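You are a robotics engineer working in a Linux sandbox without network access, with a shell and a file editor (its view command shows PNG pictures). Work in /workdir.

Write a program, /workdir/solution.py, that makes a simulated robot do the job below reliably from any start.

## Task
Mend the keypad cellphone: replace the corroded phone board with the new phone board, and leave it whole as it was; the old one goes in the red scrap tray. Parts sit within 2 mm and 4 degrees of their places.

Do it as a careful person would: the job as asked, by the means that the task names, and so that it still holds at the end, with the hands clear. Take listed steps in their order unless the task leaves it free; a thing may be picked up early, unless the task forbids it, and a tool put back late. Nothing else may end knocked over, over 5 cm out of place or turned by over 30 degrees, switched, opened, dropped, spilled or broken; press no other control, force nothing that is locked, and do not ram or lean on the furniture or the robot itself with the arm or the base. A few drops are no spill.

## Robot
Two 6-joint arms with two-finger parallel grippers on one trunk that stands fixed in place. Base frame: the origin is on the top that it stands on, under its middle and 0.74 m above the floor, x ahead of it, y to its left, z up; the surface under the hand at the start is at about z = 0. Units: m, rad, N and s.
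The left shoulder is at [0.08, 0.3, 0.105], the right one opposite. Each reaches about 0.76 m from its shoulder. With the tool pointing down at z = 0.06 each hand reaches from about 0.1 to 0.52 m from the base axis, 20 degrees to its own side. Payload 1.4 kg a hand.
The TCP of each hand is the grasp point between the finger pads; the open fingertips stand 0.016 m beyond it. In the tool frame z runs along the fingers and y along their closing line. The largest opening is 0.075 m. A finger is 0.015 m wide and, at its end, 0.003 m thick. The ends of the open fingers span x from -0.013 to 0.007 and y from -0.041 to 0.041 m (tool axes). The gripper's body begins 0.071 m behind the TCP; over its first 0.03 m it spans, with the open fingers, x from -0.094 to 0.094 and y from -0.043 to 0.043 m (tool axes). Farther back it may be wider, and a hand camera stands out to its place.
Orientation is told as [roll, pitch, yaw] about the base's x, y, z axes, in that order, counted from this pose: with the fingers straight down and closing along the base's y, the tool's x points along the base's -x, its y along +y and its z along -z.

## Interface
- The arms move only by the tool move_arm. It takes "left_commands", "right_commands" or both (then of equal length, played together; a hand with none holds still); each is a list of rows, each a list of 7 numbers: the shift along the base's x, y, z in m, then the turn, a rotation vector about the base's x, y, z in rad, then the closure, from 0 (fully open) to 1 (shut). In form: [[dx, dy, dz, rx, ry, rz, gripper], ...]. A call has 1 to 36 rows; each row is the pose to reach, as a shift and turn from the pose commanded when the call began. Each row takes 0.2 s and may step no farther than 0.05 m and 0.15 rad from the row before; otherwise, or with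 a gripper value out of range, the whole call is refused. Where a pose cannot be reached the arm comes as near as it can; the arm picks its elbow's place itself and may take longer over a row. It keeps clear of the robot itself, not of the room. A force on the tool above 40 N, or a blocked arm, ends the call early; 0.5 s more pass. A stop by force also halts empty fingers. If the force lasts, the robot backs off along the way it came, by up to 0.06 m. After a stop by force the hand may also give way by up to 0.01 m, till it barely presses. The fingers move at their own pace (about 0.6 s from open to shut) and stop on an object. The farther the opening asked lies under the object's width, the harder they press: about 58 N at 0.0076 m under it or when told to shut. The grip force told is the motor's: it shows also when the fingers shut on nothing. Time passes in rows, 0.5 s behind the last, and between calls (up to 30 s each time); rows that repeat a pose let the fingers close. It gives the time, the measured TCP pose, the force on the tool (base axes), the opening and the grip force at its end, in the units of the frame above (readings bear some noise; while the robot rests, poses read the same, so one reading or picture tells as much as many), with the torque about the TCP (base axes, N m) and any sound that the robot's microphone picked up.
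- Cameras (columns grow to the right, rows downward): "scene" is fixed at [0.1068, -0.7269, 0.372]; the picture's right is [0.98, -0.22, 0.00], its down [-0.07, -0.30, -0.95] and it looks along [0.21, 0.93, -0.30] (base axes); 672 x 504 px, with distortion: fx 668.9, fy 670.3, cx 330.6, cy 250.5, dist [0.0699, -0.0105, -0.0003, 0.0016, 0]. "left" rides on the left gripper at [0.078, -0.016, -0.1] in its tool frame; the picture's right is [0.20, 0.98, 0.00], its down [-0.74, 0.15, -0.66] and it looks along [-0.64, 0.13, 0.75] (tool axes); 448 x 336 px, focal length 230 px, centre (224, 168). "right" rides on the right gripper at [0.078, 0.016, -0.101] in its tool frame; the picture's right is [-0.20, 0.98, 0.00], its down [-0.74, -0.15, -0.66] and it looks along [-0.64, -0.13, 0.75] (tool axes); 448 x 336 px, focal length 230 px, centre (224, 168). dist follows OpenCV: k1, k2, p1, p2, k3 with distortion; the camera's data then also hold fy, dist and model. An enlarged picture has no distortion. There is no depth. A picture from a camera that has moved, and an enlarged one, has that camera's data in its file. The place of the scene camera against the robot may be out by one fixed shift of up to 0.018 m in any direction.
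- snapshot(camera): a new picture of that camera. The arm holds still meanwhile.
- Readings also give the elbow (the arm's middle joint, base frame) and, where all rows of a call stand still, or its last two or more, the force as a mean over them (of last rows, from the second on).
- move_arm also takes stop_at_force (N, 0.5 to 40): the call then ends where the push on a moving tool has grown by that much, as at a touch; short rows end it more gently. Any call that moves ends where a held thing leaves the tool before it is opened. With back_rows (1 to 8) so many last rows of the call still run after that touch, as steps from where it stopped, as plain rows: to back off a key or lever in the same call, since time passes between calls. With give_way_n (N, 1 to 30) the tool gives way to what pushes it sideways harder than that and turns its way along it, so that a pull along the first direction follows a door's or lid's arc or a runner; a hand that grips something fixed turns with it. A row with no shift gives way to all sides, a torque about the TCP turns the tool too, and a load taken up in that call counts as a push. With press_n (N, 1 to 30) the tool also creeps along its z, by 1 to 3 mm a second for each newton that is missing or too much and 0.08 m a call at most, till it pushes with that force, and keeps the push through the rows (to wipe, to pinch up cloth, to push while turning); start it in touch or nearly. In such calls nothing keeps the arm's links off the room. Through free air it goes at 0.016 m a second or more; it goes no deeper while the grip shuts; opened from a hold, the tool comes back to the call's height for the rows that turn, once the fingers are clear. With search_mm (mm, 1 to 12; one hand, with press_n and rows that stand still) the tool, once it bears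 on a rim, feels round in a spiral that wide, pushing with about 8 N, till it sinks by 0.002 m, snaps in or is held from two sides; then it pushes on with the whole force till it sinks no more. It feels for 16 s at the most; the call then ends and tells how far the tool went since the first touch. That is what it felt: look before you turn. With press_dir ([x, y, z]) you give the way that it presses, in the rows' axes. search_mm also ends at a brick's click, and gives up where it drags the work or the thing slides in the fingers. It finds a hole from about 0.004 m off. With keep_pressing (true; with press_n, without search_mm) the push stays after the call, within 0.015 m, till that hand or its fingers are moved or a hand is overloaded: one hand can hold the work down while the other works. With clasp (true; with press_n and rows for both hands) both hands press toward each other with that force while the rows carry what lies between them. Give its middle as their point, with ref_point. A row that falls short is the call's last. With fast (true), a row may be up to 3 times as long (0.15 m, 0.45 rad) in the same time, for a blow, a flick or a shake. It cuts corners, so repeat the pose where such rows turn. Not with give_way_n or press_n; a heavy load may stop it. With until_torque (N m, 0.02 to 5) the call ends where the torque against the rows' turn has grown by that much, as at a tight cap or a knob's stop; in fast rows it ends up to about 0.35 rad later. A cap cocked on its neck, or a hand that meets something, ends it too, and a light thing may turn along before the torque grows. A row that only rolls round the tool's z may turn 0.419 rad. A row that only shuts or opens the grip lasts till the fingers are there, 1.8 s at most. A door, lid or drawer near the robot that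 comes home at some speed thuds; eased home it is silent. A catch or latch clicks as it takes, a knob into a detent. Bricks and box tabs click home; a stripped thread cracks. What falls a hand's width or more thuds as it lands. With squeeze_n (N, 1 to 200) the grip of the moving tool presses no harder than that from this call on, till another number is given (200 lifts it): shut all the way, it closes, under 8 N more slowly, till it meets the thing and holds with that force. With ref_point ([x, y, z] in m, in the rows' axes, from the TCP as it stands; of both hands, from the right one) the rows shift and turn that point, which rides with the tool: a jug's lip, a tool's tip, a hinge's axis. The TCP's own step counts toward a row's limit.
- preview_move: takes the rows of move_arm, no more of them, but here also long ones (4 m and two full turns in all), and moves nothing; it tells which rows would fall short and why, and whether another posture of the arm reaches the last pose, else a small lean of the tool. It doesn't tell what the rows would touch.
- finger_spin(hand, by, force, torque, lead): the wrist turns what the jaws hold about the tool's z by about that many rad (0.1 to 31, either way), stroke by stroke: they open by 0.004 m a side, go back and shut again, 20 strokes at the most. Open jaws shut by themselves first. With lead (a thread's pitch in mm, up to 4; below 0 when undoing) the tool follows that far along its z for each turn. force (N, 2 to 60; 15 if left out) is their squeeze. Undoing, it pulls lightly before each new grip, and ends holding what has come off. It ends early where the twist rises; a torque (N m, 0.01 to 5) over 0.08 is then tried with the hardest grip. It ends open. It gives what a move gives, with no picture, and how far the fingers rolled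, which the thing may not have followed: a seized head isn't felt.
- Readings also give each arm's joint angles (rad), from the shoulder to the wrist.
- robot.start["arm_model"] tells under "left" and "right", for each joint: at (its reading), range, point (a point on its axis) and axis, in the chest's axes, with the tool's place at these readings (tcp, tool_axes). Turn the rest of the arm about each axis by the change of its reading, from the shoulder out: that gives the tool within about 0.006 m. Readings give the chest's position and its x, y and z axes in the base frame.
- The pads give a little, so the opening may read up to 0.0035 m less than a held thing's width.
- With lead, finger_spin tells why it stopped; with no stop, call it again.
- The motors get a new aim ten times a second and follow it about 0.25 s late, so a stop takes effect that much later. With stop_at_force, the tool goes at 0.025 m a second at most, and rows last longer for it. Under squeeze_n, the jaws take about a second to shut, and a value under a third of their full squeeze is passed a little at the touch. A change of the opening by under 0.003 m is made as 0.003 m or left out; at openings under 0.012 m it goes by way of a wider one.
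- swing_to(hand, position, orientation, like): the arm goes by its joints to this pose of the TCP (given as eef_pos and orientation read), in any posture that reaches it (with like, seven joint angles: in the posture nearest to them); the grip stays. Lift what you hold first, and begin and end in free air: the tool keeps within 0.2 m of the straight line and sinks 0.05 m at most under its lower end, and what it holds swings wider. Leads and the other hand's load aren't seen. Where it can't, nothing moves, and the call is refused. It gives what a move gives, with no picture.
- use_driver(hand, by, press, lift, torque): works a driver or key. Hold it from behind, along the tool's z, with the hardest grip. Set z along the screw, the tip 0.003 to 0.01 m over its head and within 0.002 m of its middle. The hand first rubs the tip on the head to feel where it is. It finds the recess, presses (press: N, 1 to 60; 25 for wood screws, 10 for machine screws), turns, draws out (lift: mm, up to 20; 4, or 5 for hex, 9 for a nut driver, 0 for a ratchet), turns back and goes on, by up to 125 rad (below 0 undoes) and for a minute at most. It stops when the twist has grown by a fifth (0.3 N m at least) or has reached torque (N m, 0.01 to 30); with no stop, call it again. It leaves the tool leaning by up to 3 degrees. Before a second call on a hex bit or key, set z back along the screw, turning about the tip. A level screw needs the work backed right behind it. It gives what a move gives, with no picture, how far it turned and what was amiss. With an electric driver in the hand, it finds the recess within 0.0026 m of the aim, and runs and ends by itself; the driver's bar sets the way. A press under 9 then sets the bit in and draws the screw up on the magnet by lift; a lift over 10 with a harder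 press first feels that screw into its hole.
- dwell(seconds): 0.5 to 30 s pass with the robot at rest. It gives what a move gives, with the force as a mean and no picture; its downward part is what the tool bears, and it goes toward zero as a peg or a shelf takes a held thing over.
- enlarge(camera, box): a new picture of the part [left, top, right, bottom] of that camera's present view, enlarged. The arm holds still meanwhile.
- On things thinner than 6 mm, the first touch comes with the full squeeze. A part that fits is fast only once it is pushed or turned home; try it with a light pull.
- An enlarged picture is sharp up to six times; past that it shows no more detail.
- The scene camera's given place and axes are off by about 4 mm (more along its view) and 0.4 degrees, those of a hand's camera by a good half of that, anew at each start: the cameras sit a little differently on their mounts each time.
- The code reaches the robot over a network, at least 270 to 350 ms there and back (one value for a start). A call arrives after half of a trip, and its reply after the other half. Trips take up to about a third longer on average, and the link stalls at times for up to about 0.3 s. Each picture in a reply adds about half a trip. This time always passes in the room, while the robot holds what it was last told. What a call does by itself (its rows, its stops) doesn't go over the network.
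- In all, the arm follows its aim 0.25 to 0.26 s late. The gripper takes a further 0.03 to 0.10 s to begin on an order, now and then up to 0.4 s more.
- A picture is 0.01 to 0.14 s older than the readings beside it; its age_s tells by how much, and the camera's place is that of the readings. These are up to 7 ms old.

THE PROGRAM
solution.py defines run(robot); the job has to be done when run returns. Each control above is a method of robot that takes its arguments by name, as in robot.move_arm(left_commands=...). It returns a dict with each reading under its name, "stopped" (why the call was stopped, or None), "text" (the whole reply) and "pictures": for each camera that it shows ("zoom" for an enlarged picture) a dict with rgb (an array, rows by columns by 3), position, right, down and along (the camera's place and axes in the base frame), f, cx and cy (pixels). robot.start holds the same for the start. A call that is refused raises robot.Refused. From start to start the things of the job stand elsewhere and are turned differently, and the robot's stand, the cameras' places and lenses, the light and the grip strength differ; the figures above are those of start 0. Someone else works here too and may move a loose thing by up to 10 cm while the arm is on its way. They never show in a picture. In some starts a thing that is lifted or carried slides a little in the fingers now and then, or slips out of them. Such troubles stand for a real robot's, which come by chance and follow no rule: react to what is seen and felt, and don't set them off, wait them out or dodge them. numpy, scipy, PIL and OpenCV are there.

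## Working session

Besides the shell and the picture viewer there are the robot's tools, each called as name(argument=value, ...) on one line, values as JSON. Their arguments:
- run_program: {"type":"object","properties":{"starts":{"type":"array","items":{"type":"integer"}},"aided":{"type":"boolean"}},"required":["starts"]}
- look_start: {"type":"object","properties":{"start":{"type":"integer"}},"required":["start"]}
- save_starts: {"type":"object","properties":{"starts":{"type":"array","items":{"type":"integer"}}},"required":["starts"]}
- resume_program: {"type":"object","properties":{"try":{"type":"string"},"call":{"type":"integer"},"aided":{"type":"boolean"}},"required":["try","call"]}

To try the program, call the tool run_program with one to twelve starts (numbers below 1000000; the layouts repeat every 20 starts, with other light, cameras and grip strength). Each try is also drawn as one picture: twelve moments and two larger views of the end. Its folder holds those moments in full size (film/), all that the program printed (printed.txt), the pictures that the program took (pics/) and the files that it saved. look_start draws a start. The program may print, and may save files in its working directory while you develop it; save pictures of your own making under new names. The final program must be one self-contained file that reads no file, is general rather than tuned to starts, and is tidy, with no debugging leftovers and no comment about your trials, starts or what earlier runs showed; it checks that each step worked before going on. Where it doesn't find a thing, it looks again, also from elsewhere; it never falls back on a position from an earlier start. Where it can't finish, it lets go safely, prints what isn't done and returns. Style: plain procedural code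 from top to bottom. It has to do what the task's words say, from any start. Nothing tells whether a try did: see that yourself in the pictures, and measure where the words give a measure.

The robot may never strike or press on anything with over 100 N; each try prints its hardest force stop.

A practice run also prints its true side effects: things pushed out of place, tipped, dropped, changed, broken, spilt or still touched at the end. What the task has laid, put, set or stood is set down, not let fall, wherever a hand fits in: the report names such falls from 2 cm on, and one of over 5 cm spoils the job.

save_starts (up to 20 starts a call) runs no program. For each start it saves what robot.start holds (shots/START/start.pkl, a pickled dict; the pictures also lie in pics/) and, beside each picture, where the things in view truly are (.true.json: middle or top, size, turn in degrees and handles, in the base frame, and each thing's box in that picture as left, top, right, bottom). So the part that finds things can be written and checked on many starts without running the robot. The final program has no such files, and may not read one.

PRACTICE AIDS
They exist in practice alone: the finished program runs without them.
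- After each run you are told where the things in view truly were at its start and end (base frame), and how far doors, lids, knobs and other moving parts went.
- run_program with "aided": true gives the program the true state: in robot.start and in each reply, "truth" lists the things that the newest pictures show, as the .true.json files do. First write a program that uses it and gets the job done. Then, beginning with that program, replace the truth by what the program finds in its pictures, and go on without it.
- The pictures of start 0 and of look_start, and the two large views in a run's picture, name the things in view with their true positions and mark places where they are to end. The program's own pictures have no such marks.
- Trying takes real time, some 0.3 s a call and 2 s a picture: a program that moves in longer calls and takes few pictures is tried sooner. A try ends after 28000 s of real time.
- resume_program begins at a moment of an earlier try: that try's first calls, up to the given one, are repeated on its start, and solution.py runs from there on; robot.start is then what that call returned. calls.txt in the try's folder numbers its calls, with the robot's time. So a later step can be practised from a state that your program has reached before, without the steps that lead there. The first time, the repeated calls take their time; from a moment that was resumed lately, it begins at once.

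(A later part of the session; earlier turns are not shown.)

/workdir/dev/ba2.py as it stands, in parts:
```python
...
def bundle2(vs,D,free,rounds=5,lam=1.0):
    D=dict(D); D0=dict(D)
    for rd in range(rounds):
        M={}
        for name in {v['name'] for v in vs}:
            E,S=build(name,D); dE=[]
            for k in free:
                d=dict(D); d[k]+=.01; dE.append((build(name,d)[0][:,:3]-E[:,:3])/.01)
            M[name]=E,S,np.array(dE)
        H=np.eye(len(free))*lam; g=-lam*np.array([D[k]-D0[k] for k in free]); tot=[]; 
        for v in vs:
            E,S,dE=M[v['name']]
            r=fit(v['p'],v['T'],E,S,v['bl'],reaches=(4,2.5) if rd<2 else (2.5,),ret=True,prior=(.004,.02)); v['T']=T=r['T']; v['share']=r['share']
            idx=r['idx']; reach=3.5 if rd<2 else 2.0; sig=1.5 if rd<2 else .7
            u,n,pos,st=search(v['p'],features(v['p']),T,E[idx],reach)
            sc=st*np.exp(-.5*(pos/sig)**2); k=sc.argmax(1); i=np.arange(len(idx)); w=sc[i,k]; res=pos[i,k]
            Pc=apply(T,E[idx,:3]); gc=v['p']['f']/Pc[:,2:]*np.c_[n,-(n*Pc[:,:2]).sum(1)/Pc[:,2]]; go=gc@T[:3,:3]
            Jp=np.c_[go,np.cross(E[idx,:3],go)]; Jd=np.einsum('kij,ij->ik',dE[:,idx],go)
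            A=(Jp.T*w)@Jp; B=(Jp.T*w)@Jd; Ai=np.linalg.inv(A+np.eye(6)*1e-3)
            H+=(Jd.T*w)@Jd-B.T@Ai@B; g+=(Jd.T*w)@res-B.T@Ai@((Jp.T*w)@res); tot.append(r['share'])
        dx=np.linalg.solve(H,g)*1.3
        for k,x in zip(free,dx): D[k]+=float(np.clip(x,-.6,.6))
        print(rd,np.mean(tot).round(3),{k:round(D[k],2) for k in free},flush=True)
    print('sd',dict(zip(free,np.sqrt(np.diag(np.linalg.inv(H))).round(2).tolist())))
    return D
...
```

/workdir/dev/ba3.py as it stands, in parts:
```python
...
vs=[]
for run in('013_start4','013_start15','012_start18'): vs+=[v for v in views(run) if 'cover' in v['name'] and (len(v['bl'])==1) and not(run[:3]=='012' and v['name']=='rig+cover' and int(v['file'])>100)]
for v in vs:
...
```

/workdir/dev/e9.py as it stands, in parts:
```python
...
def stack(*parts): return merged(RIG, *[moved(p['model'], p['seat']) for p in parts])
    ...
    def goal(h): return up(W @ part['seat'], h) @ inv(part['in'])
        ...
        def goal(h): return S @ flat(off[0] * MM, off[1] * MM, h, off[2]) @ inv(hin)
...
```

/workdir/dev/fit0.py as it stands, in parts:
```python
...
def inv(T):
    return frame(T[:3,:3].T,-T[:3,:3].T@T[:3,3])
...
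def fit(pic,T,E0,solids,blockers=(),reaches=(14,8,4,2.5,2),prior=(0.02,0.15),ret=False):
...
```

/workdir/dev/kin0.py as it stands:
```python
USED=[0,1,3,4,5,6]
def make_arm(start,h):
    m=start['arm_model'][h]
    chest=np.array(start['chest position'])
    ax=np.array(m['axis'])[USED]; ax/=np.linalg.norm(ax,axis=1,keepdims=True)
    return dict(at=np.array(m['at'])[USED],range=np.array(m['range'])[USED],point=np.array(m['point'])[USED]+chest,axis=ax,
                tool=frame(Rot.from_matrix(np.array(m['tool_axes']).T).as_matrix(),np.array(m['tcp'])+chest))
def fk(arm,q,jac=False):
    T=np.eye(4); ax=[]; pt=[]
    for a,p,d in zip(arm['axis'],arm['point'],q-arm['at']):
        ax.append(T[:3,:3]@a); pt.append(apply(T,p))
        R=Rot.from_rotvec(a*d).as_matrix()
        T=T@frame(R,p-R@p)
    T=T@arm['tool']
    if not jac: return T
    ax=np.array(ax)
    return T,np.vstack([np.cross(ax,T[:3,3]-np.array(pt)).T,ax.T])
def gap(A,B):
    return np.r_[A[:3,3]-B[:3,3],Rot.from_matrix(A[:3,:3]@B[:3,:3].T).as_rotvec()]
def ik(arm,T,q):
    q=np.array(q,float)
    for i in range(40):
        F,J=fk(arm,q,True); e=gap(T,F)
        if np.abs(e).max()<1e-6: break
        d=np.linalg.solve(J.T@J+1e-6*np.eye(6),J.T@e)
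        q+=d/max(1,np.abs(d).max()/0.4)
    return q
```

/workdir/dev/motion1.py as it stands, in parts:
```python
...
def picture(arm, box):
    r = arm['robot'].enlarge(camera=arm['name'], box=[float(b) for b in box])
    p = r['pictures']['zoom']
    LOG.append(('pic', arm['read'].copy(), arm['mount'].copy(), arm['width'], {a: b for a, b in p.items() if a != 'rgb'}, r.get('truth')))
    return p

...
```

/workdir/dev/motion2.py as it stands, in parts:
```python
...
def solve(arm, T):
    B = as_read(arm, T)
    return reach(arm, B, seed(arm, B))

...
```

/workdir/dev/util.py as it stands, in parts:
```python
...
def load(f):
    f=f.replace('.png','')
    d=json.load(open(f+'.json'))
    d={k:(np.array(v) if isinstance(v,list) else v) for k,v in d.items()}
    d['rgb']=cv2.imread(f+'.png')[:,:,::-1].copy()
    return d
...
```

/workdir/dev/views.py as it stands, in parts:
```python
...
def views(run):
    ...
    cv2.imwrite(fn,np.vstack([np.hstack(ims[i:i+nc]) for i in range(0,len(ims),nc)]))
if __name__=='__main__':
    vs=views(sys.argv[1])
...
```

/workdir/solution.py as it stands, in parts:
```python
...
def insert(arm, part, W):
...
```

View /workdir/pics/a.png

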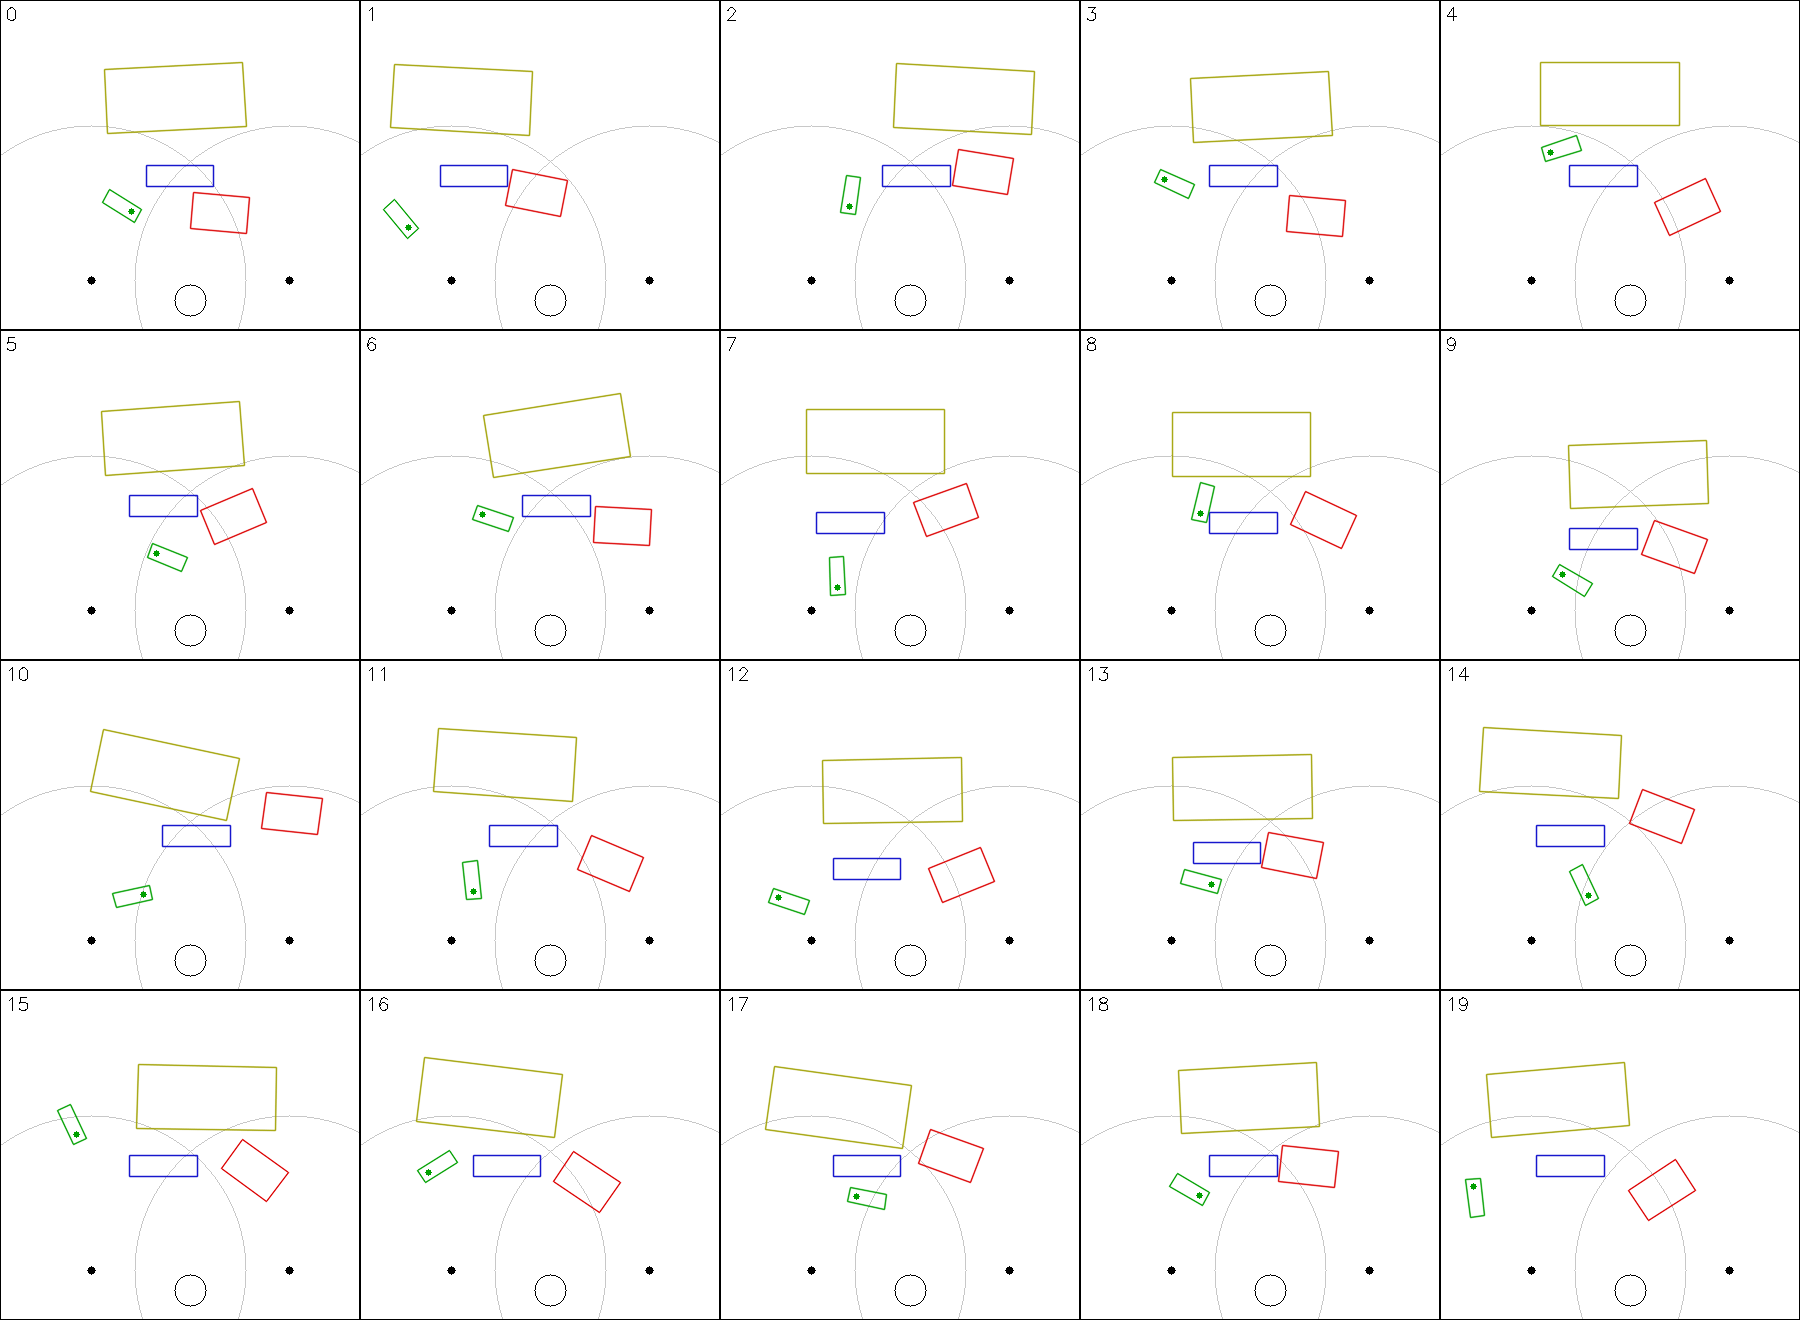

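```bash
mkdir -p /workdir/src; cd /workdir/src; cat > a_geometry.py <<'E'
"""Replace the corroded board of a keypad cellphone that is clamped in a vise.

Cover and battery are laid aside, the old board is set into the scrap tray, and the new board,
the battery and the cover are put in. Things are found by their colour and measured by fitting
their edges in the pictures of the hand cameras.
Poses are 4 x 4 matrices in metres; the drawings of the things are in millimetres.
"""
import itertools

import cv2
import numpy as np
from scipy.spatial import ConvexHull
from scipy.spatial.transform import Rotation

MM = 0.001
DOWN = np.diag([-1.0, 1.0, -1.0])


class Setback(Exception):
    """A step did not work out."""


# ---------------------------------------------------------------- poses

def frame(rotation=np.eye(3), position=(0, 0, 0)):
    pose = np.eye(4)
    pose[:3, :3], pose[:3, 3] = rotation, position
    return pose


def turn(vector):
    return cv2.Rodrigues(np.array(vector, float))[0]


def flat(x, y, z=0.0, yaw=0.0):
    return frame(turn([0, 0, yaw]), (x, y, z))


def raised(pose, height):
    return flat(0, 0, height) @ pose


def at_height(pose, z):
    return raised(pose, z - pose[2, 3])


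def yaw_of(pose):
    return np.arctan2(pose[1, 0], pose[0, 0])


def flattened(pose, z):
    return flat(pose[0, 3], pose[1, 3], z, yaw_of(pose))


def inverse(pose):
    return frame(pose[:3, :3].T, -pose[:3, :3].T @ pose[:3, 3])


def apply(pose, points):
    return np.asarray(points) @ pose[:3, :3].T + pose[:3, 3]


def twist(vector):
    return frame(turn(vector[3:]), vector[:3])


def gap(goal, pose):
    """Shift and rotation vector that lead from pose to goal."""
    return np.r_[goal[:3, 3] - pose[:3, 3], Rotation.from_matrix(goal[:3, :3] @ pose[:3, :3].T).as_rotvec()]


def offset(pose, place):
    """Shift and rotation vector of pose in the axes of place."""
    return gap(inverse(place) @ pose, np.eye(4))


# ---------------------------------------------------------------- drawings of the things

def rectangle(x0, x1, y0, y1, radius=0):
    if not radius:
        return np.array([(x1, y0), (x1, y1), (x0, y1), (x0, y0)], float)
    centres = rectangle(x0 + radius, x1 - radius, y0 + radius, y1 - radius)
    angles = (np.arange(-1, 3)[:, None] + np.linspace(0, 1, 4)) * np.pi / 2
    return (centres[:, None] + radius * np.stack([np.cos(angles), np.sin(angles)], -1)).reshape(-1, 2)


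def box(x, y, radius=0):
    return rectangle(-x, x, -y, y, radius)


def circle(x, y, radius):
    angles = np.arange(16) * np.pi / 8
    return np.c_[np.cos(angles), np.sin(angles)] * radius / np.cos(np.pi / 16) + (x, y)


def outline(polygon, z, shade=0, facing=0, step=2.0):
    """Points on a level edge, as rows of position, direction, shade and facing.

    shade is 1 where the inside is the brighter side and -1 where it is the darker one. With facing
    1 or -1 a point counts only when its outer side faces the camera or faces away from it.
    """
    rows = []
    for a, b in zip(polygon, np.roll(polygon, -1, 0)):
        length = np.linalg.norm(b - a)
        count = max(1, int(length / step))
        for share in (np.arange(count) + 0.5) / count:
            rows.append([*(a + share * (b - a)) * MM, z * MM, *(b - a) / length, 0, shade, facing])
    return np.array(rows)


def silhouette(polygon, low, high, shade=0, step=2.0):
    return np.vstack([outline(polygon, high, shade, -1, step), outline(polygon, low, shade, 1, step)])


def convex(points):
    return np.unique(ConvexHull(np.array(points) * MM).equations.round(7), axis=0)


def prism(polygon, low, high):
    return convex([(x, y, z) for x, y in polygon for z in (low, high)])


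def walls(outer, inner, high):
    """The four walls between two rectangles."""
    return [prism(np.vstack([outer[[k - 1, k]], inner[[k - 1, k]]]), 0, high) for k in range(4)]


def drawing(edges, solids):
    return dict(edges=np.vstack(edges), solids=solids)


def moved(model, pose):
    edges = model['edges'].copy()
    edges[:, :3], edges[:, 3:6] = apply(pose, edges[:, :3]), edges[:, 3:6] @ pose[:3, :3].T
    return drawing([edges], [solid @ inverse(pose) for solid in model['solids']])


E
cat > ../dev/models3.py <<'E'
D=dict(jx=76.1,jy=15.0,jz0=7.0,jz1=17.9,hx=62,hy=27,hz0=15,hz1=20.9,lix=58.1,liy=23.45,lz=22.5,keya=45.4,keyb=52.8,keyz=22.4,
 dx0=-52,dx1=-12,dy=17.1,dz=18.7,kx0=-6,kx1=54.1,ky=19.1,kz=18.6,
 cvx=62.1,cvy=26.85,cvz=14.0,cvb=0,clx=-41.9,cly=9.1,clz=14.3,clo=5.5,cli=3.66,slx=-41.2,slw=.68,sly0=-13.5,sly1=-2.6,
 pcx=57,pcy=22.25,pcc=4.9,pck=11.5,pcz=2.0,pcb=0.3,spx0=-50.9,spx1=-20.8,spy=19,spz=13.1,blx=-41.8,bly=8.9,blo=3.95,bli=2.45,blz=13.8,
 frx0=-15.05,frx1=43.06,fry=19.64,frz=9.15,flx0=-12.9,flx1=40.7,fly=17.2,flz=6.7,gx0=-16.5,gx1=-13.2,gw=1.34,gz=9.1,
 btx=26.3,bty=17.05,btz=8.26,btr=-19.4,btb=0,sbx=14.1,sbat=24,sboard=18,scov=21)
CNT={}
def outline(polygon, z, shade=0, facing=0, step=2.0):
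    CNT['i']=CNT.get('i',0)+1; key=(CNT['name'],CNT['i'])
    rows=[]; cs=CNT.setdefault(key,[max(1,int(np.linalg.norm(b-a)/step)) for a,b in zip(polygon,np.roll(polygon,-1,0))])
    for a,b,count in zip(polygon,np.roll(polygon,-1,0),cs):
        length=np.linalg.norm(b-a)
        for share in (np.arange(count)+0.5)/count: rows.append([*(a+share*(b-a))*MM,z*MM,*(b-a)/length,0,shade,facing])
    return np.array(rows)
def begin(n): CNT['name']=n; CNT['i']=0
def rig(d):
    begin('rig'); jaws=box(d['jx'],d['jy']); shell=box(d['hx'],d['hy'],8)
    J=silhouette(jaws,d['jz0'],d['jz1'],-1,1.2); J=J[CNT.setdefault('jm',np.abs(J[:,0])>.063)]
    key=np.array([(d['keya'],d['liy']),(d['lix'],d['liy']-d['lix']+d['keya']),(d['lix'],d['liy']-d['lix']+d['keyb']),(d['keyb'],d['liy'])])
    return drawing([J,silhouette(shell,d['hz0'],d['hz1'],-1),outline(box(d['lix'],d['liy'],4.2),d['lz'],-1),outline(key,d['keyz'],1,step=1.5),
        outline(rectangle(d['dx0'],d['dx1'],-d['dy'],d['dy']),d['dz'],1),outline(rectangle(d['kx0'],d['kx1'],-d['ky'],d['ky'],3),d['kz'],1)],
        [prism(jaws,0,d['jz1']),prism(shell,d['hz0'],17.5)])
def cover(d):
    begin('cover'); shell=box(d['cvx'],d['cvy'],8)
    return drawing([silhouette(shell,d['cvb'],d['cvz']),outline(circle(d['clx'],d['cly'],d['clo']),d['clz'],1),outline(circle(d['clx'],d['cly'],d['cli']),d['clz'],-1)]
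        +[outline(rectangle(d['slx']+3*k-d['slw'],d['slx']+3*k+d['slw'],d['sly0'],d['sly1']),d['cvz'],-1,step=3.5) for k in range(5)],[prism(shell,0,d['cvz'])])
def board(d):
    begin('board'); x,y,c,k=d['pcx'],d['pcy'],d['pcc'],d['pck']
    p=np.array([(x-c,-y),(x,-y+c),(x,y-k),(x-k,y),(-x+c,y),(-x,y-c),(-x,-y+c),(-x+c,-y)])
    sp=rectangle(d['spx0'],d['spx1'],-d['spy'],d['spy'],3); fr=rectangle(d['frx0'],d['frx1'],-d['fry'],d['fry']); fl=rectangle(d['flx0'],d['flx1'],-d['fly'],d['fly'])
    return drawing([silhouette(p,d['pcb'],d['pcz']),silhouette(sp,d['pcz'],d['spz']),silhouette(fr,d['pcz'],d['frz']),outline(fl,d['frz'],1,1),outline(fl,d['flz'],1,-1),
        outline(circle(d['blx'],d['bly'],d['blo']),d['blz'],1),outline(circle(d['blx'],d['bly'],d['bli']),d['blz'],-1)]
        +[outline(rectangle(d['gx0'],d['gx1'],5*k-d['gw'],5*k+d['gw']),d['gz'],1,step=1.2) for k in(-1,0,1)],
        [prism(p,0,d['pcz']),prism(sp,0,d['spz'])]+walls(fr,fl,d['frz']-.1))
def battery(d):
    begin('battery'); b=box(d['btx'],d['bty'])
    L=outline(rectangle(d['btr'],d['btx'],-d['bty'],d['bty']),d['btz'],1,step=1.0); L=L[L[:,4]<-.5]
    return drawing([silhouette(b,d['btb'],d['btz'],step=1.2),L],[prism(b,0,d['btz'])])
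def build(name,d):
    n=name.split('+'); F=dict(rig=rig,cover=cover,board=board,battery=battery)
    if n[0]!='rig': return F[n[0]](d)
    SEAT=dict(rig=np.eye(4),cover=flat(0,0,d['scov']*MM),battery=flat(d['sbx']*MM,0,d['sbat']*MM),board=flat(0,0,d['sboard']*MM))
    ms=[moved(F[k](d),SEAT[k]) for k in n]
    return drawing([m['edges'] for m in ms],[s for m in ms for s in m['solids']])
E
cat > c_vision.py <<'E'
# ---------------------------------------------------------------- measuring things in a picture

def prepared(picture):
    """The picture with what the measurements need; screens lists what may hide a thing."""
    smooth = cv2.GaussianBlur(picture['rgb'].astype(np.float32) + 25, (0, 0), 0.8)
    coarse = np.log(cv2.GaussianBlur(smooth, (0, 0), 1.3)).mean(2)
    slope = cv2.merge([cv2.Sobel(coarse, cv2.CV_32F, 1, 0) / 8, cv2.Sobel(coarse, cv2.CV_32F, 0, 1) / 8])
    return dict(picture, smooth=smooth, slope=slope, screens=[])


def project(picture, points):
    return points[..., :2] / points[..., 2:] * picture['f'] + [picture['cx'] - 0.5, picture['cy'] - 0.5]


def sample(image, pixels, mode=cv2.INTER_LINEAR):
    pixels = pixels.astype(np.float32)
    return cv2.remap(image, pixels[..., 0], pixels[..., 1], mode, borderMode=cv2.BORDER_REPLICATE)


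def hidden(points, eye, solids, margin):
    """Which of the points lie behind one of the convex solids, as seen from the eye."""
    behind = np.zeros(len(points), bool)
    for solid in solids:
        a = solid[:, :3] @ points.T + solid[:, 3:] - margin
        b = solid[:, :3] @ eye[:, None] + solid[:, 3:] - margin
        crossing = a / np.where(a == b, 1e-12, a - b)
        entry = np.where((a > 0) & (b <= 0), crossing, 0).max(0)
        leaving = np.where((a <= 0) & (b > 0), crossing, 1).min(0)
        behind |= (entry < leaving) & ~((a > 0) & (b > 0)).any(0)
    return behind


def in_view(picture, points):
    """Which of the points (in camera axes) lie in the picture and behind no screen."""
    height, width = picture['rgb'].shape[:2]
    pixels = project(picture, points)
    clear = (points[:, 2] > 0.02) & (pixels > 3).all(1) & (pixels < [width - 4, height - 4]).all(1)
    for pose, solids in picture['screens']:
        back = inverse(pose)
        clear[clear] = ~hidden(apply(back, points[clear]), back[:3, 3], solids, 0.0012)
    return clear


def visible_edges(picture, model, pose):
    edges, eye = model['edges'], inverse(pose)[:3, 3]
    towards = np.cross(eye - edges[:, :3], edges[:, 3:6])[:, 2]
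    edges = edges[edges[:, 7] * towards >= 0]
    edges = edges[~hidden(edges[:, :3], eye, model['solids'], -0.0003)]
    return edges[in_view(picture, apply(pose, edges[:, :3]))]


def edge_pixels(picture, edges, pose):
    """Where the edge points fall in the picture, and their normals there."""
    pixels = project(picture, apply(pose, edges[:, :3]))
    along = project(picture, apply(pose, edges[:, :3] + 1e-4 * edges[:, 3:6])) - pixels
    return pixels, np.c_[along[:, 1], -along[:, 0]] / np.linalg.norm(along, axis=1, keepdims=True)


def edge_candidates(picture, pixels, normals, shades, reach):
    """Distances and strengths of the picture's edges along each normal."""
    steps = np.arange(-reach - 1.5, reach + 1.6, 0.5)
    line = pixels[:, None] + steps[:, None] * normals[:, None]
    aside = 1.2 * normals[:, None, ::-1] * [1, -1]
    profile = sum(sample(picture['smooth'], line + k * aside, cv2.INTER_CUBIC) for k in (-1, 0, 1))
    change = profile[:, 2:] - profile[:, :-2]
    size = np.linalg.norm(change, axis=2)
    contrast = np.linalg.norm(change / profile[:, 1:-1], axis=2)[:, 1:-1] / np.sqrt(3)
    before, middle, after = size[:, :-2], size[:, 1:-1], size[:, 2:]
    peak = (middle >= before) & (middle > after) & (contrast > 0.025)
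    peak &= shades[:, None] * change[:, 1:-1].sum(2) >= 0
    place = steps[2:-2] + 0.25 * (before - after) / np.minimum(before - 2 * middle + after, -1e-9)
    return np.where(peak, place, 0), np.where(peak, np.minimum(contrast / 0.15, 1), 0)


def refine(picture, model, pose, expected, spread):
    """Pull the model's edges onto the picture's. Poses are in camera axes, spread is that of expected."""
    stiffness = np.diag(np.array(spread) ** -2.0)
    for reach in (6, 3, 2):
        edges = visible_edges(picture, model, pose)
        if len(edges) < 25:
            return dict(pose=pose, share=0.0, score=-np.inf)
        pixels, normals = edge_pixels(picture, edges, pose)
        places, strengths = edge_candidates(picture, pixels, normals, edges[:, 6], reach)
        for k in range(5):
            width = max(0.6 * reach * 0.7 ** k, 0.6)
            points = apply(pose, edges[:, :3])
            misses = places - ((project(picture, points) - pixels) * normals).sum(1, keepdims=True)
            weights = strengths * np.exp(-0.5 * (misses / width) ** 2)
            miss, weight = misses[np.arange(len(edges)), weights.argmax(1)], weights.max(1)
            pull = np.c_[normals, -(normals * points[:, :2]).sum(1) / points[:, 2]] * picture['f'] / points[:, 2:]
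            pull = pull @ pose[:3, :3]
            jacobian = np.c_[pull, np.cross(edges[:, :3], pull)]
            weighted = jacobian.T * weight / (2 * width) ** 2
            away = offset(pose, expected)
            pose = pose @ twist(np.linalg.solve(weighted @ jacobian + stiffness, weighted @ miss - stiffness @ away))
    share = np.mean((np.abs(miss) < 1) & (weight > 0.05))
    return dict(pose=pose, share=share, score=np.sqrt(weight).sum() - 0.3 * len(edges) - 2 * away @ stiffness @ away)


def slide(picture, edges, pose, radius):
    """The pose shifted across the picture to where its edges agree best with it, and how well they do."""
    pixels, normals = edge_pixels(picture, edges, pose)
    line = np.arange(-(radius // 2), radius // 2 + 1) * 2
    shifts = np.stack(np.meshgrid(line, line), -1).reshape(-1, 2)
    slope = (sample(picture['slope'], pixels + shifts[:, None], cv2.INTER_NEAREST) * normals).sum(2)
    scores = np.clip(np.where(edges[:, 6] == 0, np.abs(slope), slope * edges[:, 6]), 0, 0.06).mean(1)
    right, down = shifts[scores.argmax()] / picture['f']
    return scores.max(), frame(turn([-down, right, 0])) @ pose


def match(picture, model, expected, spread):
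    """The best fit of the model near the expected pose (in camera axes), from many trial poses."""
    chance = np.random.RandomState(0)
    best = refine(picture, model, expected, expected, spread)
    for scale in (1.0, 0.4, 0.2):
        edges = visible_edges(picture, model, best['pose'])
        if len(edges) < 25:
            break
        edges = edges[::len(edges) // 200 + 1]
        radius = np.clip(2 * scale * max(spread[:2]) * picture['f'] / expected[2, 3], 4, 30)
        wobble = scale * np.array(spread) * [0, 0, 1, 1, 1, 1]
        trials = [slide(picture, edges, best['pose'] @ twist(wobble * chance.randn(6)), radius) for _ in range(30)]
        trials.sort(key=lambda trial: -trial[0])
        fits = [refine(picture, model, pose, expected, spread) for _, pose in trials[:3]]
        best = max([best] + fits, key=lambda fit: fit['score'])
    return best


E
cd ../dev; cat > ba4.py <<'E'
import sys,pickle,time
import views as V
import numpy as np,cv2
np.set_printoptions(precision=2,suppress=True,linewidth=200)
exec(open('../src/a_geometry.py').read()+open('models3.py').read()+open('../src/c_vision.py').read())
def get():
    vs=[]
    for run in('013_start4','013_start15','012_start18'):
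        for v in V.views(run):
            v['p']=prepared(v['p']); v['p']['screens']=[(b[0],b[1]) for b in v['bl']]; vs.append(v)
    return vs
def vis_idx(p,m,T):
    e=np.c_[m['edges'],np.arange(len(m['edges']))]
    return visible_edges(p,dict(m,edges=e),T)[:,8].astype(int)
def bundle(vs,D,free,rounds=5,lam=2.0):
    D=dict(D); D0=dict(D)
    for rd in range(rounds):
        M={}
        for name in {v['name'] for v in vs}:
            m=build(name,D); dE=[]
            for k in free:
                d=dict(D); d[k]+=.01; dE.append((build(name,d)['edges'][:,:3]-m['edges'][:,:3])/.01)
            M[name]=m,np.array(dE)
        H=np.eye(len(free))*lam; g=-lam*np.array([D[k]-D0[k] for k in free]); tot=[]
        for v in vs:
            m,dE=M[v['name']]; E=m['edges']; p=v['p']
            r=(match if rd in(0,3) else lambda p,m,T,s:refine(p,m,T,T,s))(p,m,v['T'],[.005]*3+[.04]*3); v['T']=T=r['pose']; v['share']=r['share']
            if r['share']<.6: continue
            idx=vis_idx(p,m,T); u,n=edge_pixels(p,E[idx],T); sig=1.2 if rd<2 else .7
            pos,st=edge_candidates(p,u,n,E[idx,6],3)
            sc=st*np.exp(-.5*(pos/sig)**2); k=sc.argmax(1); i=np.arange(len(idx)); w=sc[i,k]; res=pos[i,k]
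            Pc=apply(T,E[idx,:3]); gc=p['f']/Pc[:,2:]*np.c_[n,-(n*Pc[:,:2]).sum(1)/Pc[:,2]]; go=gc@T[:3,:3]
            Jp=np.c_[go,np.cross(E[idx,:3],go)]; Jd=np.einsum('kij,ij->ik',dE[:,idx],go)
            A=(Jp.T*w)@Jp; B=(Jp.T*w)@Jd; Ai=np.linalg.inv(A+np.eye(6)*1e-3)
            H+=(Jd.T*w)@Jd-B.T@Ai@B; g+=(Jd.T*w)@res-B.T@Ai@((Jp.T*w)@res); tot.append(r['share'])
        dx=np.linalg.solve(H,g)*1.2
        for k,x in zip(free,dx): D[k]+=float(np.clip(x,-.5,.5))
        print(rd,len(tot),np.mean(tot).round(3),flush=True)
    print({k:round(D[k],2) for k in free})
    return D
def draw(p,m,T,k=2,im=None):
    if im is None:
        im=cv2.resize(p['rgb'][:,:,::-1],None,fx=k,fy=k,interpolation=cv2.INTER_CUBIC); im=np.clip(255*(im/255.)**(1/1.5),0,255).astype(np.uint8)
    e=visible_edges(p,m,T); u,n=edge_pixels(p,e,T); pos,st=edge_candidates(p,u,n,e[:,6],2)
    good=((np.abs(pos)<1)&(st>.05)).any(1)
    for q,g in zip((u+.5)*k-.5,good): cv2.circle(im,tuple((q*16).astype(int)),14,(0,255,0) if g else (0,0,255),-1,cv2.LINE_AA,4)
    return im
if __name__=='__main__':
    vs=[v for v in get() if (len(v['bl'])==1 and not(v['run'][:3]=='012' and int(v['file'])>145 and '+' in v['name'])) or v['name']=='rig']
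    fixed='hx hy sboard sbat scov btb cvb'.split()
    D1=bundle(vs,D,[k for k in D if k not in fixed],8)
    for nm in sorted({v['name'] for v in vs}): print(nm,[round(float(v['share']),2) for v in vs if v['name']==nm])
    pickle.dump((D1,{(v['run'],v['file'],v['name']):v['T'] for v in vs}),open('ba4.pkl','wb'))
E
time python ba4.py
```

```text
0 123 0.899
1 123 0.907
2 123 0.909
3 123 0.911
4 123 0.91
5 123 0.91
6 123 0.909
7 123 0.91
{'jx': 76.01, 'jy': 14.85, 'jz0': 6.8, 'jz1': 17.85, 'hz0': 13.66, 'hz1': 20.63, 'lix': 58.29, 'liy': 23.6, 'lz': 21.94, 'keya': 45.43, 'keyb': 52.84, 'keyz': 21.95, 'dx0': -52.07, 'dx1': -11.9, 'dy': 17.2, 'dz': 18.02, 'kx0': -5.99, 'kx1': 54.3, 'ky': 19.2, 'kz': 17.97, 'cvx': 62.32, 'cvy': 26.91, 'cvz': 13.22, 'clx': -42.04, 'cly': 9.1, 'clz': 13.68, 'clo': 5.51, 'cli': 3.67, 'slx': -41.31, 'slw': 0.66, 'sly0': -13.94, 'sly1': -2.86, 'pcx': 57.16, 'pcy': 22.29, 'pcc': 4.96, 'pck': 11.55, 'pcz': 1.63, 'pcb': 0.69, 'spx0': -51.13, 'spx1': -20.94, 'spy': 19.06, 'spz': 12.44, 'blx': -42.06, 'bly': 8.93, 'blo': 3.96, 'bli': 2.45, 'blz': 13.24, 'frx0': -15.29, 'frx1': 43.51, 'fry': 19.76, 'frz': 8.2, 'flx0': -13.25, 'flx1': 40.86, 'fly': 17.33, 'flz': 6.19, 'gx0': -16.65, 'gx1': -13.26, 'gw': 1.34, 'gz': 8.55, 'btx': 26.41, 'bty': 17.07, 'btz': 7.77, 'btr': -19.41, 'sbx': 14.05}
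battery [0.97, 0.98, 0.92, 1.0, 0.98, 0.86, 0.99, 0.91, 0.94, 0.93, 0.92, 0.91, 0.96]
board [0.94, 0.93, 0.9, 0.95, 0.91, 0.95, 0.92, 0.9, 0.87, 0.91, 0.9, 0.91]
cover [0.99, 0.99, 0.97, 0.98, 0.99, 0.99, 0.91, 0.98, 0.98, 0.98, 0.99, 0.99, 0.97, 0.97]
rig [0.94, 0.87, 0.9, 0.95, 0.91, 0.85, 0.85, 0.96, 0.89, 0.93, 0.96, 0.93, 0.88, 0.91, 0.96, 0.94, 0.89, 0.98, 0.87, 0.83, 0.81]
rig+board [0.86, 0.88, 0.89, 0.89, 0.87, 0.87, 0.86, 0.88, 0.89, 0.89, 0.93, 0.93, 0.9, 0.9, 0.91, 0.91, 0.93, 0.9, 0.89, 0.9, 0.89]
rig+board+battery [0.83, 0.91, 0.92, 0.88, 0.88, 0.85, 0.86, 0.87, 0.84, 0.85, 0.91, 0.9, 0.87, 0.89, 0.88, 0.9, 0.91, 0.88, 0.86, 0.87, 0.82]
rig+cover [0.96, 0.85, 0.79, 0.83, 0.99, 0.81, 0.95, 0.93, 0.95, 0.95, 0.76, 0.68, 0.96, 0.98, 0.86, 0.91, 0.96, 0.94, 0.93, 0.95, 0.94]
real	1m33.408s
user	2m0.810s
sys	0m0.716s
```

```bash
cd /workdir/src; cat > b_things.py <<'E'
def draw_housing():
    """The vise's jaws and the phone's empty front half; x runs from the lens end to the socket end."""
    jaws, shell = box(76, 14.85), box(62, 26.9, 8)
    jaw_edges = silhouette(jaws, 6.8, 17.9, -1, 1.2)
    corner_key = np.array([(45.35, 23.55), (58.15, 10.75), (58.15, 18.15), (52.75, 23.55)])
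    return drawing([jaw_edges[np.abs(jaw_edges[:, 0]) > 0.063], silhouette(shell, 13.8, 20.7, -1),
                    outline(box(58.15, 23.55, 4.2), 22, -1), outline(corner_key, 22, 1, step=1.5),
                    outline(rectangle(-52, -11.9, -17.15, 17.15), 18, 1),
                    outline(rectangle(-6, 54.15, -19.15, 19.15, 3), 18, 1)],
                   [prism(jaws, 0, 17.9), prism(shell, 13.8, 17.5)])


def draw_cover():
    shell = box(62.15, 26.85, 8)
    slots = [outline(box(0.66, 5.5) + (3 * k - 41.25, -8.4), 13.3, -1, step=3.5) for k in range(5)]
    return drawing([silhouette(shell, 0, 13.3), outline(circle(-42, 9.05, 5.5), 13.75, 1),
                    outline(circle(-42, 9.05, 3.67), 13.75, -1), *slots], [prism(shell, 0, 13.3)])


def draw_battery():
    body = box(26.35, 17.05)
    label = outline(rectangle(-19.4, 26.35, -17.05, 17.05), 7.8, 1, step=1.0)
    return drawing([silhouette(body, 0, 7.8, step=1.2), label[label[:, 4] < -0.5]], [prism(body, 0, 7.8)])


def draw_board():
    card = np.array([(52, -22.25), (57, -17.3), (57, 10.75), (45.5, 22.25),
                     (-52, 22.25), (-57, 17.3), (-57, -17.3), (-52, -22.25)])
    speaker = rectangle(-51, -20.9, -19, 19, 3)
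    holder, bay = rectangle(-15.25, 43.4, -19.7, 19.7), rectangle(-13.2, 40.75, -17.3, 17.3)
    contacts = [outline(box(1.7, 1.34) + (-14.9, y), 8.55, 1, step=1.2) for y in (-5, 0, 5)]
    return drawing([silhouette(card, 0.6, 1.6), silhouette(speaker, 1.6, 12.45), silhouette(holder, 1.6, 8.2),
                    outline(bay, 8.2, 1, 1), outline(bay, 6.2, 1, -1), outline(circle(-42, 8.93, 3.96), 13.25, 1),
                    outline(circle(-42, 8.93, 2.45), 13.25, -1), *contacts],
                   [prism(card, 0, 1.6), prism(speaker, 0, 12.45), *walls(holder, bay, 8.1)])


def draw_tray():
    rim = box(85, 55, 6)
    return drawing([silhouette(rim, 0, 25, step=3.0)], [prism(rim, 0, 3), *walls(box(83, 53), box(82, 52), 24.5)])


def draw_fingers(opening):
    """The outlines that the hand camera sees of the fingers, and solids round the whole gripper (tool axes)."""
    ridge = np.array([(5.8, 25.9, -54.9), (5.8, 7.8, -11.8), (5.7, 2.8, 16.1),
                      (4.7, 0.2, 15.9), (-8.9, -0.35, 11.7), (-61, 3.2, -47.3)])
    waist = [(5.8, 7.8, -11.8), (-29, 7.8, -11.8), (-29, 1, -11.8), (5.8, 1, -11.8)]
    root = [(5.8, 28, -57), (5.8, 3, -70), (5.8, 28, -70), (-80, 4, -70), (-80, 28, -70)]
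    rows, solids = [], [prism(rectangle(-90, 8, -60, 60), -100, -66)]
    for side in (-1, 1):
        shift, mirror = np.array([0, opening / MM / 2, 0]), np.array([1, side, 1])
        points = (ridge + shift) * mirror * MM
        for a, b, count in zip(points, points[1:], (14, 12, 3, 6, 16)):
            direction = side * (b - a) / np.linalg.norm(b - a)
            rows += [[*(a + k * (b - a)), *direction, -1, 0] for k in np.linspace(0.2, 0.8, count)]
        solids += [convex((np.vstack([waist, rest]) + shift) * mirror) for rest in (ridge[2:5], root)]
    return drawing([rows], solids)


E
cat > d_motion.py <<'E'
# ---------------------------------------------------------------- the arms

JOINTS = [0, 1, 3, 4, 5, 6]
FRICTION = np.array([0.006, 0.022, 0.016, 0.018, 0.017, 0.014])    # how far each joint trails its command
KICK = np.array([0.015, 0.034, 0.027, 0.033, 0.029, 0.019])        # the one-row pulse that just breaks it loose
JOINT_SETS = np.array(list(itertools.product((False, True), repeat=6)))[1:]


def make_arm(robot, name):
    model, chest = robot.start['arm_model'][name], np.array(robot.start['chest position'])
    axes = np.array(model['axis'])[JOINTS]
    arm = dict(robot=robot, name=name, zero=np.array(model['at'])[JOINTS], limits=np.array(model['range'])[JOINTS],
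               points=np.array(model['point'])[JOINTS] + chest, axes=axes / np.linalg.norm(axes, axis=1)[:, None],
               tool=frame(Rotation.from_matrix(np.array(model['tool_axes']).T).as_matrix(), model['tcp'] + chest),
               skew=np.zeros(4), kicks=np.array([KICK, KICK]), closure=0.0, part=None, clicks=0)
    take_reading(arm, robot.start)
    arm['command'], arm['aim'] = arm['read'], arm['joints']
    picture = prepared(robot.start['pictures'][name])
    camera = Rotation.from_matrix(np.column_stack([picture[k] for k in ('right', 'down', 'along')]))
    tool = inverse(frame(camera.as_matrix(), picture['position'])) @ arm['read']
    outlines = dict(draw_fingers(arm['opening']), solids=[])
    arm['mount'] = inverse(match(picture, outlines, tool, [0.004] * 3 + [0.002] * 3)['pose'])
    return arm


def forward(arm, joints):
    """The tool's pose and the arm's Jacobian."""
    pose, axes, points = np.eye(4), [], []
    for axis, point, angle in zip(arm['axes'], arm['points'], joints - arm['zero']):
        axes.append(pose[:3, :3] @ axis)
        points.append(apply(pose, point))
        rotation = turn(axis * angle)
        pose = pose @ frame(rotation, point - rotation @ point)
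    pose = pose @ arm['tool']
    return pose, np.vstack([np.cross(axes, pose[:3, 3] - points).T, np.transpose(axes)])


def bearing(arm, pose):
    x, y, _ = pose[:3, 3] - arm['points'][0]
    return np.arctan2(y, x)


def solve(arm, goal, joints=None):
    """The joint angles that come nearest to the goal (a pose as the arm reads it); position goes first."""
    low, high = arm['limits'][:, 0] + 0.035, arm['limits'][:, 1] - 0.035
    joints = np.array([-bearing(arm, goal), 0.5, 1.5, 1.1, 1.57, 0]) if joints is None else joints
    weights = np.array([1, 1, 1, 0.03, 0.03, 0.03])
    for _ in range(40):
        pose, jacobian = forward(arm, joints)
        free = np.ones(6, bool)
        for _ in range(3):
            moving = jacobian * weights[:, None] * free
            step = np.linalg.solve(moving.T @ moving + 1e-7 * np.eye(6), moving.T @ (gap(goal, pose) * weights))
            free &= ~(((joints >= high) & (step > 0)) | ((joints <= low) & (step < 0)))
        joints = np.clip(joints + step / max(1, np.abs(step).max() / 0.3), low, high)
        if np.abs(step).max() < 1e-5:
            break
    return joints


def skew_turn(arm, pose):
    return turn(turn([0, 0, bearing(arm, pose)]) @ arm['skew'][:3])


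def tool_pose(arm):
    """Where the tool truly is: its reading, corrected by the tilt and height error last seen (the skew)."""
    read = arm['read']
    return frame(skew_turn(arm, read) @ read[:3, :3], read[:3, 3] + [0, 0, arm['skew'][3]])


def as_read(arm, pose):
    return frame(skew_turn(arm, pose).T @ pose[:3, :3], pose[:3, 3] - [0, 0, arm['skew'][3]])


def take_reading(arm, reply):
    name = arm['name']
    joints = np.array(reply[name + '_joint angles'])[JOINTS]
    pose, jacobian = forward(arm, joints)
    arm['joints'] = joints + np.linalg.pinv(jacobian[:3]) @ (reply[name + '_eef_pos'] - pose[:3, 3])
    arm['read'] = forward(arm, arm['joints'])[0]
    arm['opening'], arm['force'] = reply[name + '_grip_width'], np.array(reply[name + '_wrist_force'])
    arm['clicks'] += 'click' in reply['text'] and reply is not arm['robot'].start


def restart(arm):
    """Give the arm a known command again, just above where it stands."""
    pose = raised(arm['read'], 0.004)
    angles = Rotation.from_matrix(pose[:3, :3] @ DOWN).as_euler('xyz').round(4)
    position, like = pose[:3, 3].round(4), np.insert(arm['joints'], 2, 0)
    try:
        take_reading(arm, arm['robot'].swing_to(hand=arm['name'], position=position.tolist(),
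                                                orientation=angles.tolist(), like=like.tolist()))
        arm['command'] = frame(Rotation.from_euler('xyz', angles).as_matrix() @ DOWN, position)
    except arm['robot'].Refused:
        arm['command'] = arm['read']
    arm['aim'] = solve(arm, arm['command'], arm['joints'])


def play(arm, postures, **options):
    """Command one joint posture per row, with rows in between where a step would be too long."""
    path = [arm['aim']]
    for posture in np.clip(postures, arm['limits'][:, 0] + 0.005, arm['limits'][:, 1] - 0.005):
        step = gap(forward(arm, posture)[0], forward(arm, path[-1])[0])
        count = int(max(np.linalg.norm(step[:3]) / 0.044, np.linalg.norm(step[3:]) / 0.13)) + 1
        path += list(np.linspace(path[-1], posture, count + 1)[1:])
    for first in range(1, len(path), 16):
        piece, command = path[first:first + 16], arm['command']
        rows = np.array([[*gap(forward(arm, posture)[0], command), arm['closure']] for posture in piece]).round(4)
        reply = arm['robot'].move_arm(**{arm['name'] + '_commands': rows.tolist()}, **options)
        take_reading(arm, reply)
        arm['command'] = frame(turn(rows[-1, 3:6]) @ command[:3, :3], command[:3, 3] + rows[-1, :3])
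        arm['aim'] = piece[-1]
        if reply['stopped']:
            restart(arm)
            raise Setback(f"the {arm['name']} arm was stopped ({reply['stopped']})")


def travel(arm, *goals, step=0.03):
    """Move along straight lines that bend round the shoulder, each joint led by its friction."""
    joints, postures = arm['joints'], []
    for goal in goals:
        start, end = joints, solve(arm, as_read(arm, goal))
        a, b = forward(arm, start)[0][:3, 3], forward(arm, end)[0][:3, 3]
        least = min(0.2, *(np.linalg.norm((point - arm['points'][0])[:2]) for point in (a, b)))
        count = int(max(np.linalg.norm(b - a) / step, np.abs(end - start).max() / (4 * step))) + 1
        for k in range(1, count + 1):
            rough, point = start + (end - start) * k / count, a + (b - a) * k / count
            out = (point - arm['points'][0]) * [1, 1, 0]
            point = point + out * max(0, least / np.linalg.norm(out) - 1)
            posture = solve(arm, frame(forward(arm, rough)[0][:3, :3], point), rough)
            lead = FRICTION * np.clip((posture - joints) * count / 0.006, -1, 1)
            postures += [joints + 0.8 * lead] * (k == 1) + [posture + lead]
            joints = posture
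    play(arm, postures + [joints + lead, joints + 0.3 * lead])


def settle(arm, goal, tolerance=0.0005, tries=10, about=np.zeros(3), learn=True):
    """Work off the last millimetres, at a point given in tool axes, by pulses on a few joints at a time."""
    goal = forward(arm, solve(arm, as_read(arm, goal)))[0]
    weights = np.array([1, 1, 0.6, 0.025, 0.025, 0.05])
    for _ in range(tries):
        joints, lever = arm['joints'], arm['read'][:3, :3] @ about
        both = np.c_[forward(arm, joints)[1], gap(goal, arm['read'])]
        both[:3] += np.cross(both[3:].T, lever).T
        jacobian, error = both[:, :6] * weights[:, None], both[:, 6] * weights
        if np.linalg.norm(error * [1, 1, 1, 0.5, 0.5, 1]) < tolerance:
            return
        steps = np.array([np.linalg.pinv(jacobian * chosen) @ error * chosen for chosen in JOINT_SETS])
        left_over = ((error - steps @ jacobian.T) ** 2).sum(1)
        scatter = (JOINT_SETS * (0.0008 + 0.2 * np.abs(steps)) ** 2) @ (jacobian ** 2).sum(0)
        step = steps[np.argmin(left_over + scatter)]
        step *= min(1, 0.02 / np.abs(step).max())
        way, entry = np.sign(step), ((step > 0).astype(int), np.arange(6))
        play(arm, [joints + way * arm['kicks'][entry] + 1.7 * step] + [joints + step / 2] * 2)
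        if learn:
            gone = (arm['joints'] - joints) * way
            change = np.clip(0.8 * (0.85 * np.abs(step) - gone), -0.005, 0.005) + 0.0015 * (gone < 0.0007)
            arm['kicks'][entry] += np.abs(way) * change
            arm['kicks'] = np.clip(arm['kicks'], 0.3 * KICK, KICK + 0.025)


def set_fingers(arm, opening, **options):
    arm['closure'] = float(np.clip(1 - opening / 0.075, 0, 1))
    play(arm, [arm['aim']] * (7 if options else 4), **options)


def take_picture(arm, points=None, margin=12):
    """A picture of the arm's camera, enlarged round the points if there are any."""
    if points is None:
        picture = arm['robot'].snapshot(camera=arm['name'])['pictures'][arm['name']]
    else:
        whole = arm['robot'].start['pictures'][arm['name']]
        size = np.array(whole['rgb'].shape[1::-1], float)
        pixels = np.clip(project(whole, apply(inverse(tool_pose(arm) @ arm['mount']), points)), 0, size)
        low, high = np.maximum(pixels.min(0) - margin, 0), np.minimum(pixels.max(0) + margin, size)
        span = size * max(0.25, *((high - low) / size))
        corner = np.clip((low + high - span) / 2, 0, size - span)
        picture = arm['robot'].enlarge(camera=arm['name'], box=[*corner.tolist(), *(corner + span).tolist()])
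        picture = picture['pictures']['zoom']
    picture = prepared(picture)
    picture['screens'].append((inverse(arm['mount']), draw_fingers(arm['opening'])['solids']))
    return dict(picture, read=arm['read'])


E
cat > ../dev/e11.py <<'E'
import pickle
def run(robot):
    out=[]
    arms=[make_arm(robot,n) for n in ('left','right')]
    for arm,s in zip(arms,(1,-1)):
        restart(arm)
        for b in ((-60,-38,-15,10,35,60) if s>0 else (-45,-20,5,30)):
            a=np.radians(b)*s
            P=arm['points'][0]+0.28*np.array([np.cos(a),np.sin(a),0])
            G=flat(P[0],P[1],0.145,a-s*np.pi/2)@frame(DOWN)
            travel(arm,G,step=0.04)
            p=take_picture(arm)
            print(arm['name'],b,gap(arm['read'],G).round(3),arm['force'])
            out.append(dict(arm=arm['name'],mount=arm['mount'],read=arm['read'],opening=arm['opening'],shoulder=arm['points'][0],**{k:p[k] for k in('rgb','f','cx','cy')}))
    pickle.dump((out,{n:robot.start['pictures'][n] for n in('left','right')}),open('survey.pkl','wb'))
E
cat a_geometry.py b_things.py c_vision.py d_motion.py ../dev/e11.py > ../solution.py; python - <<'E'
import pickle,numpy as np
exec(open('/workdir/solution.py').read())
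class R: pass
for s in range(0,20,3):
    R.start=pickle.load(open(f'/workdir/shots/{s}/start.pkl','rb'))
    for n in('left','right'):
        arm=make_arm(R,n); p=R.start['pictures'][n]
        print(s,n,((arm['read']@arm['mount'])[:3,3]-p['position']).round(4),arm['mount'][:3,3].round(4))
print(R.start['text'][-300:]); print(arm['limits'])
E
```

```text
0 left [ 0.0003 -0.0001  0.0013] [ 0.0785 -0.0164 -0.1025]
0 right [-0.0025  0.0019  0.0012] [ 0.0805  0.0189 -0.1018]
3 left [-0.0009  0.0027  0.0017] [ 0.0788 -0.0139 -0.1027]
3 right [0.0014 0.0005 0.002 ] [ 0.0776  0.0161 -0.1023]
6 left [ 0.0019 -0.0029 -0.0028] [ 0.0762 -0.0185 -0.0982]
6 right [-0.0013 -0.002  -0.0029] [ 0.0787  0.0144 -0.0973]
9 left [ 0.0018  0.0021 -0.003 ] [ 0.0766 -0.0146 -0.0982]
9 right [ 0.0019 -0.0011 -0.0001] [ 0.0769  0.0152 -0.1003]
12 left [-0.0012  0.0013 -0.0022] [ 0.0788 -0.0152 -0.0992]
12 right [0.0001 0.0018 0.003 ] [ 0.0786  0.0174 -0.1037]
15 left [ 0.0012  0.0004 -0.0038] [ 0.0767 -0.0149 -0.0975]
15 right [ 0.0002 -0.0017 -0.0015] [ 0.0769  0.0137 -0.099 ]
18 left [ 0.001  -0.0014 -0.0015] [ 0.0766 -0.0183 -0.0994]
18 right [ 0.0005 -0.0012  0.0015] [ 0.0784  0.0145 -0.102 ]
1, -0.3]
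right_ft_torque: [0.03, 0.0, -0.06]
right_grip_width: 0.0749
right_grip_force: 0.2
right_joint angles: [0.009, 0.445, 0.0, 1.292, 1.412, 1.553, 0.017]
right_elbow: [0.1929, -0.299, 0.343]
chest position: [-0.0001, -0.0, 0.1051]
chest axes: [[1.0, 0.0, 0.0], [0.0, 1.0, 0.0], [0.0, 0.0, 1.0]]
[[-2.58309  3.01942]
 [-1.53589  2.05949]
 [ 0.03491  3.05433]
 [-1.53589  1.53589]
 [ 0.03491  3.10669]
 [-2.05949  2.05949]]
```

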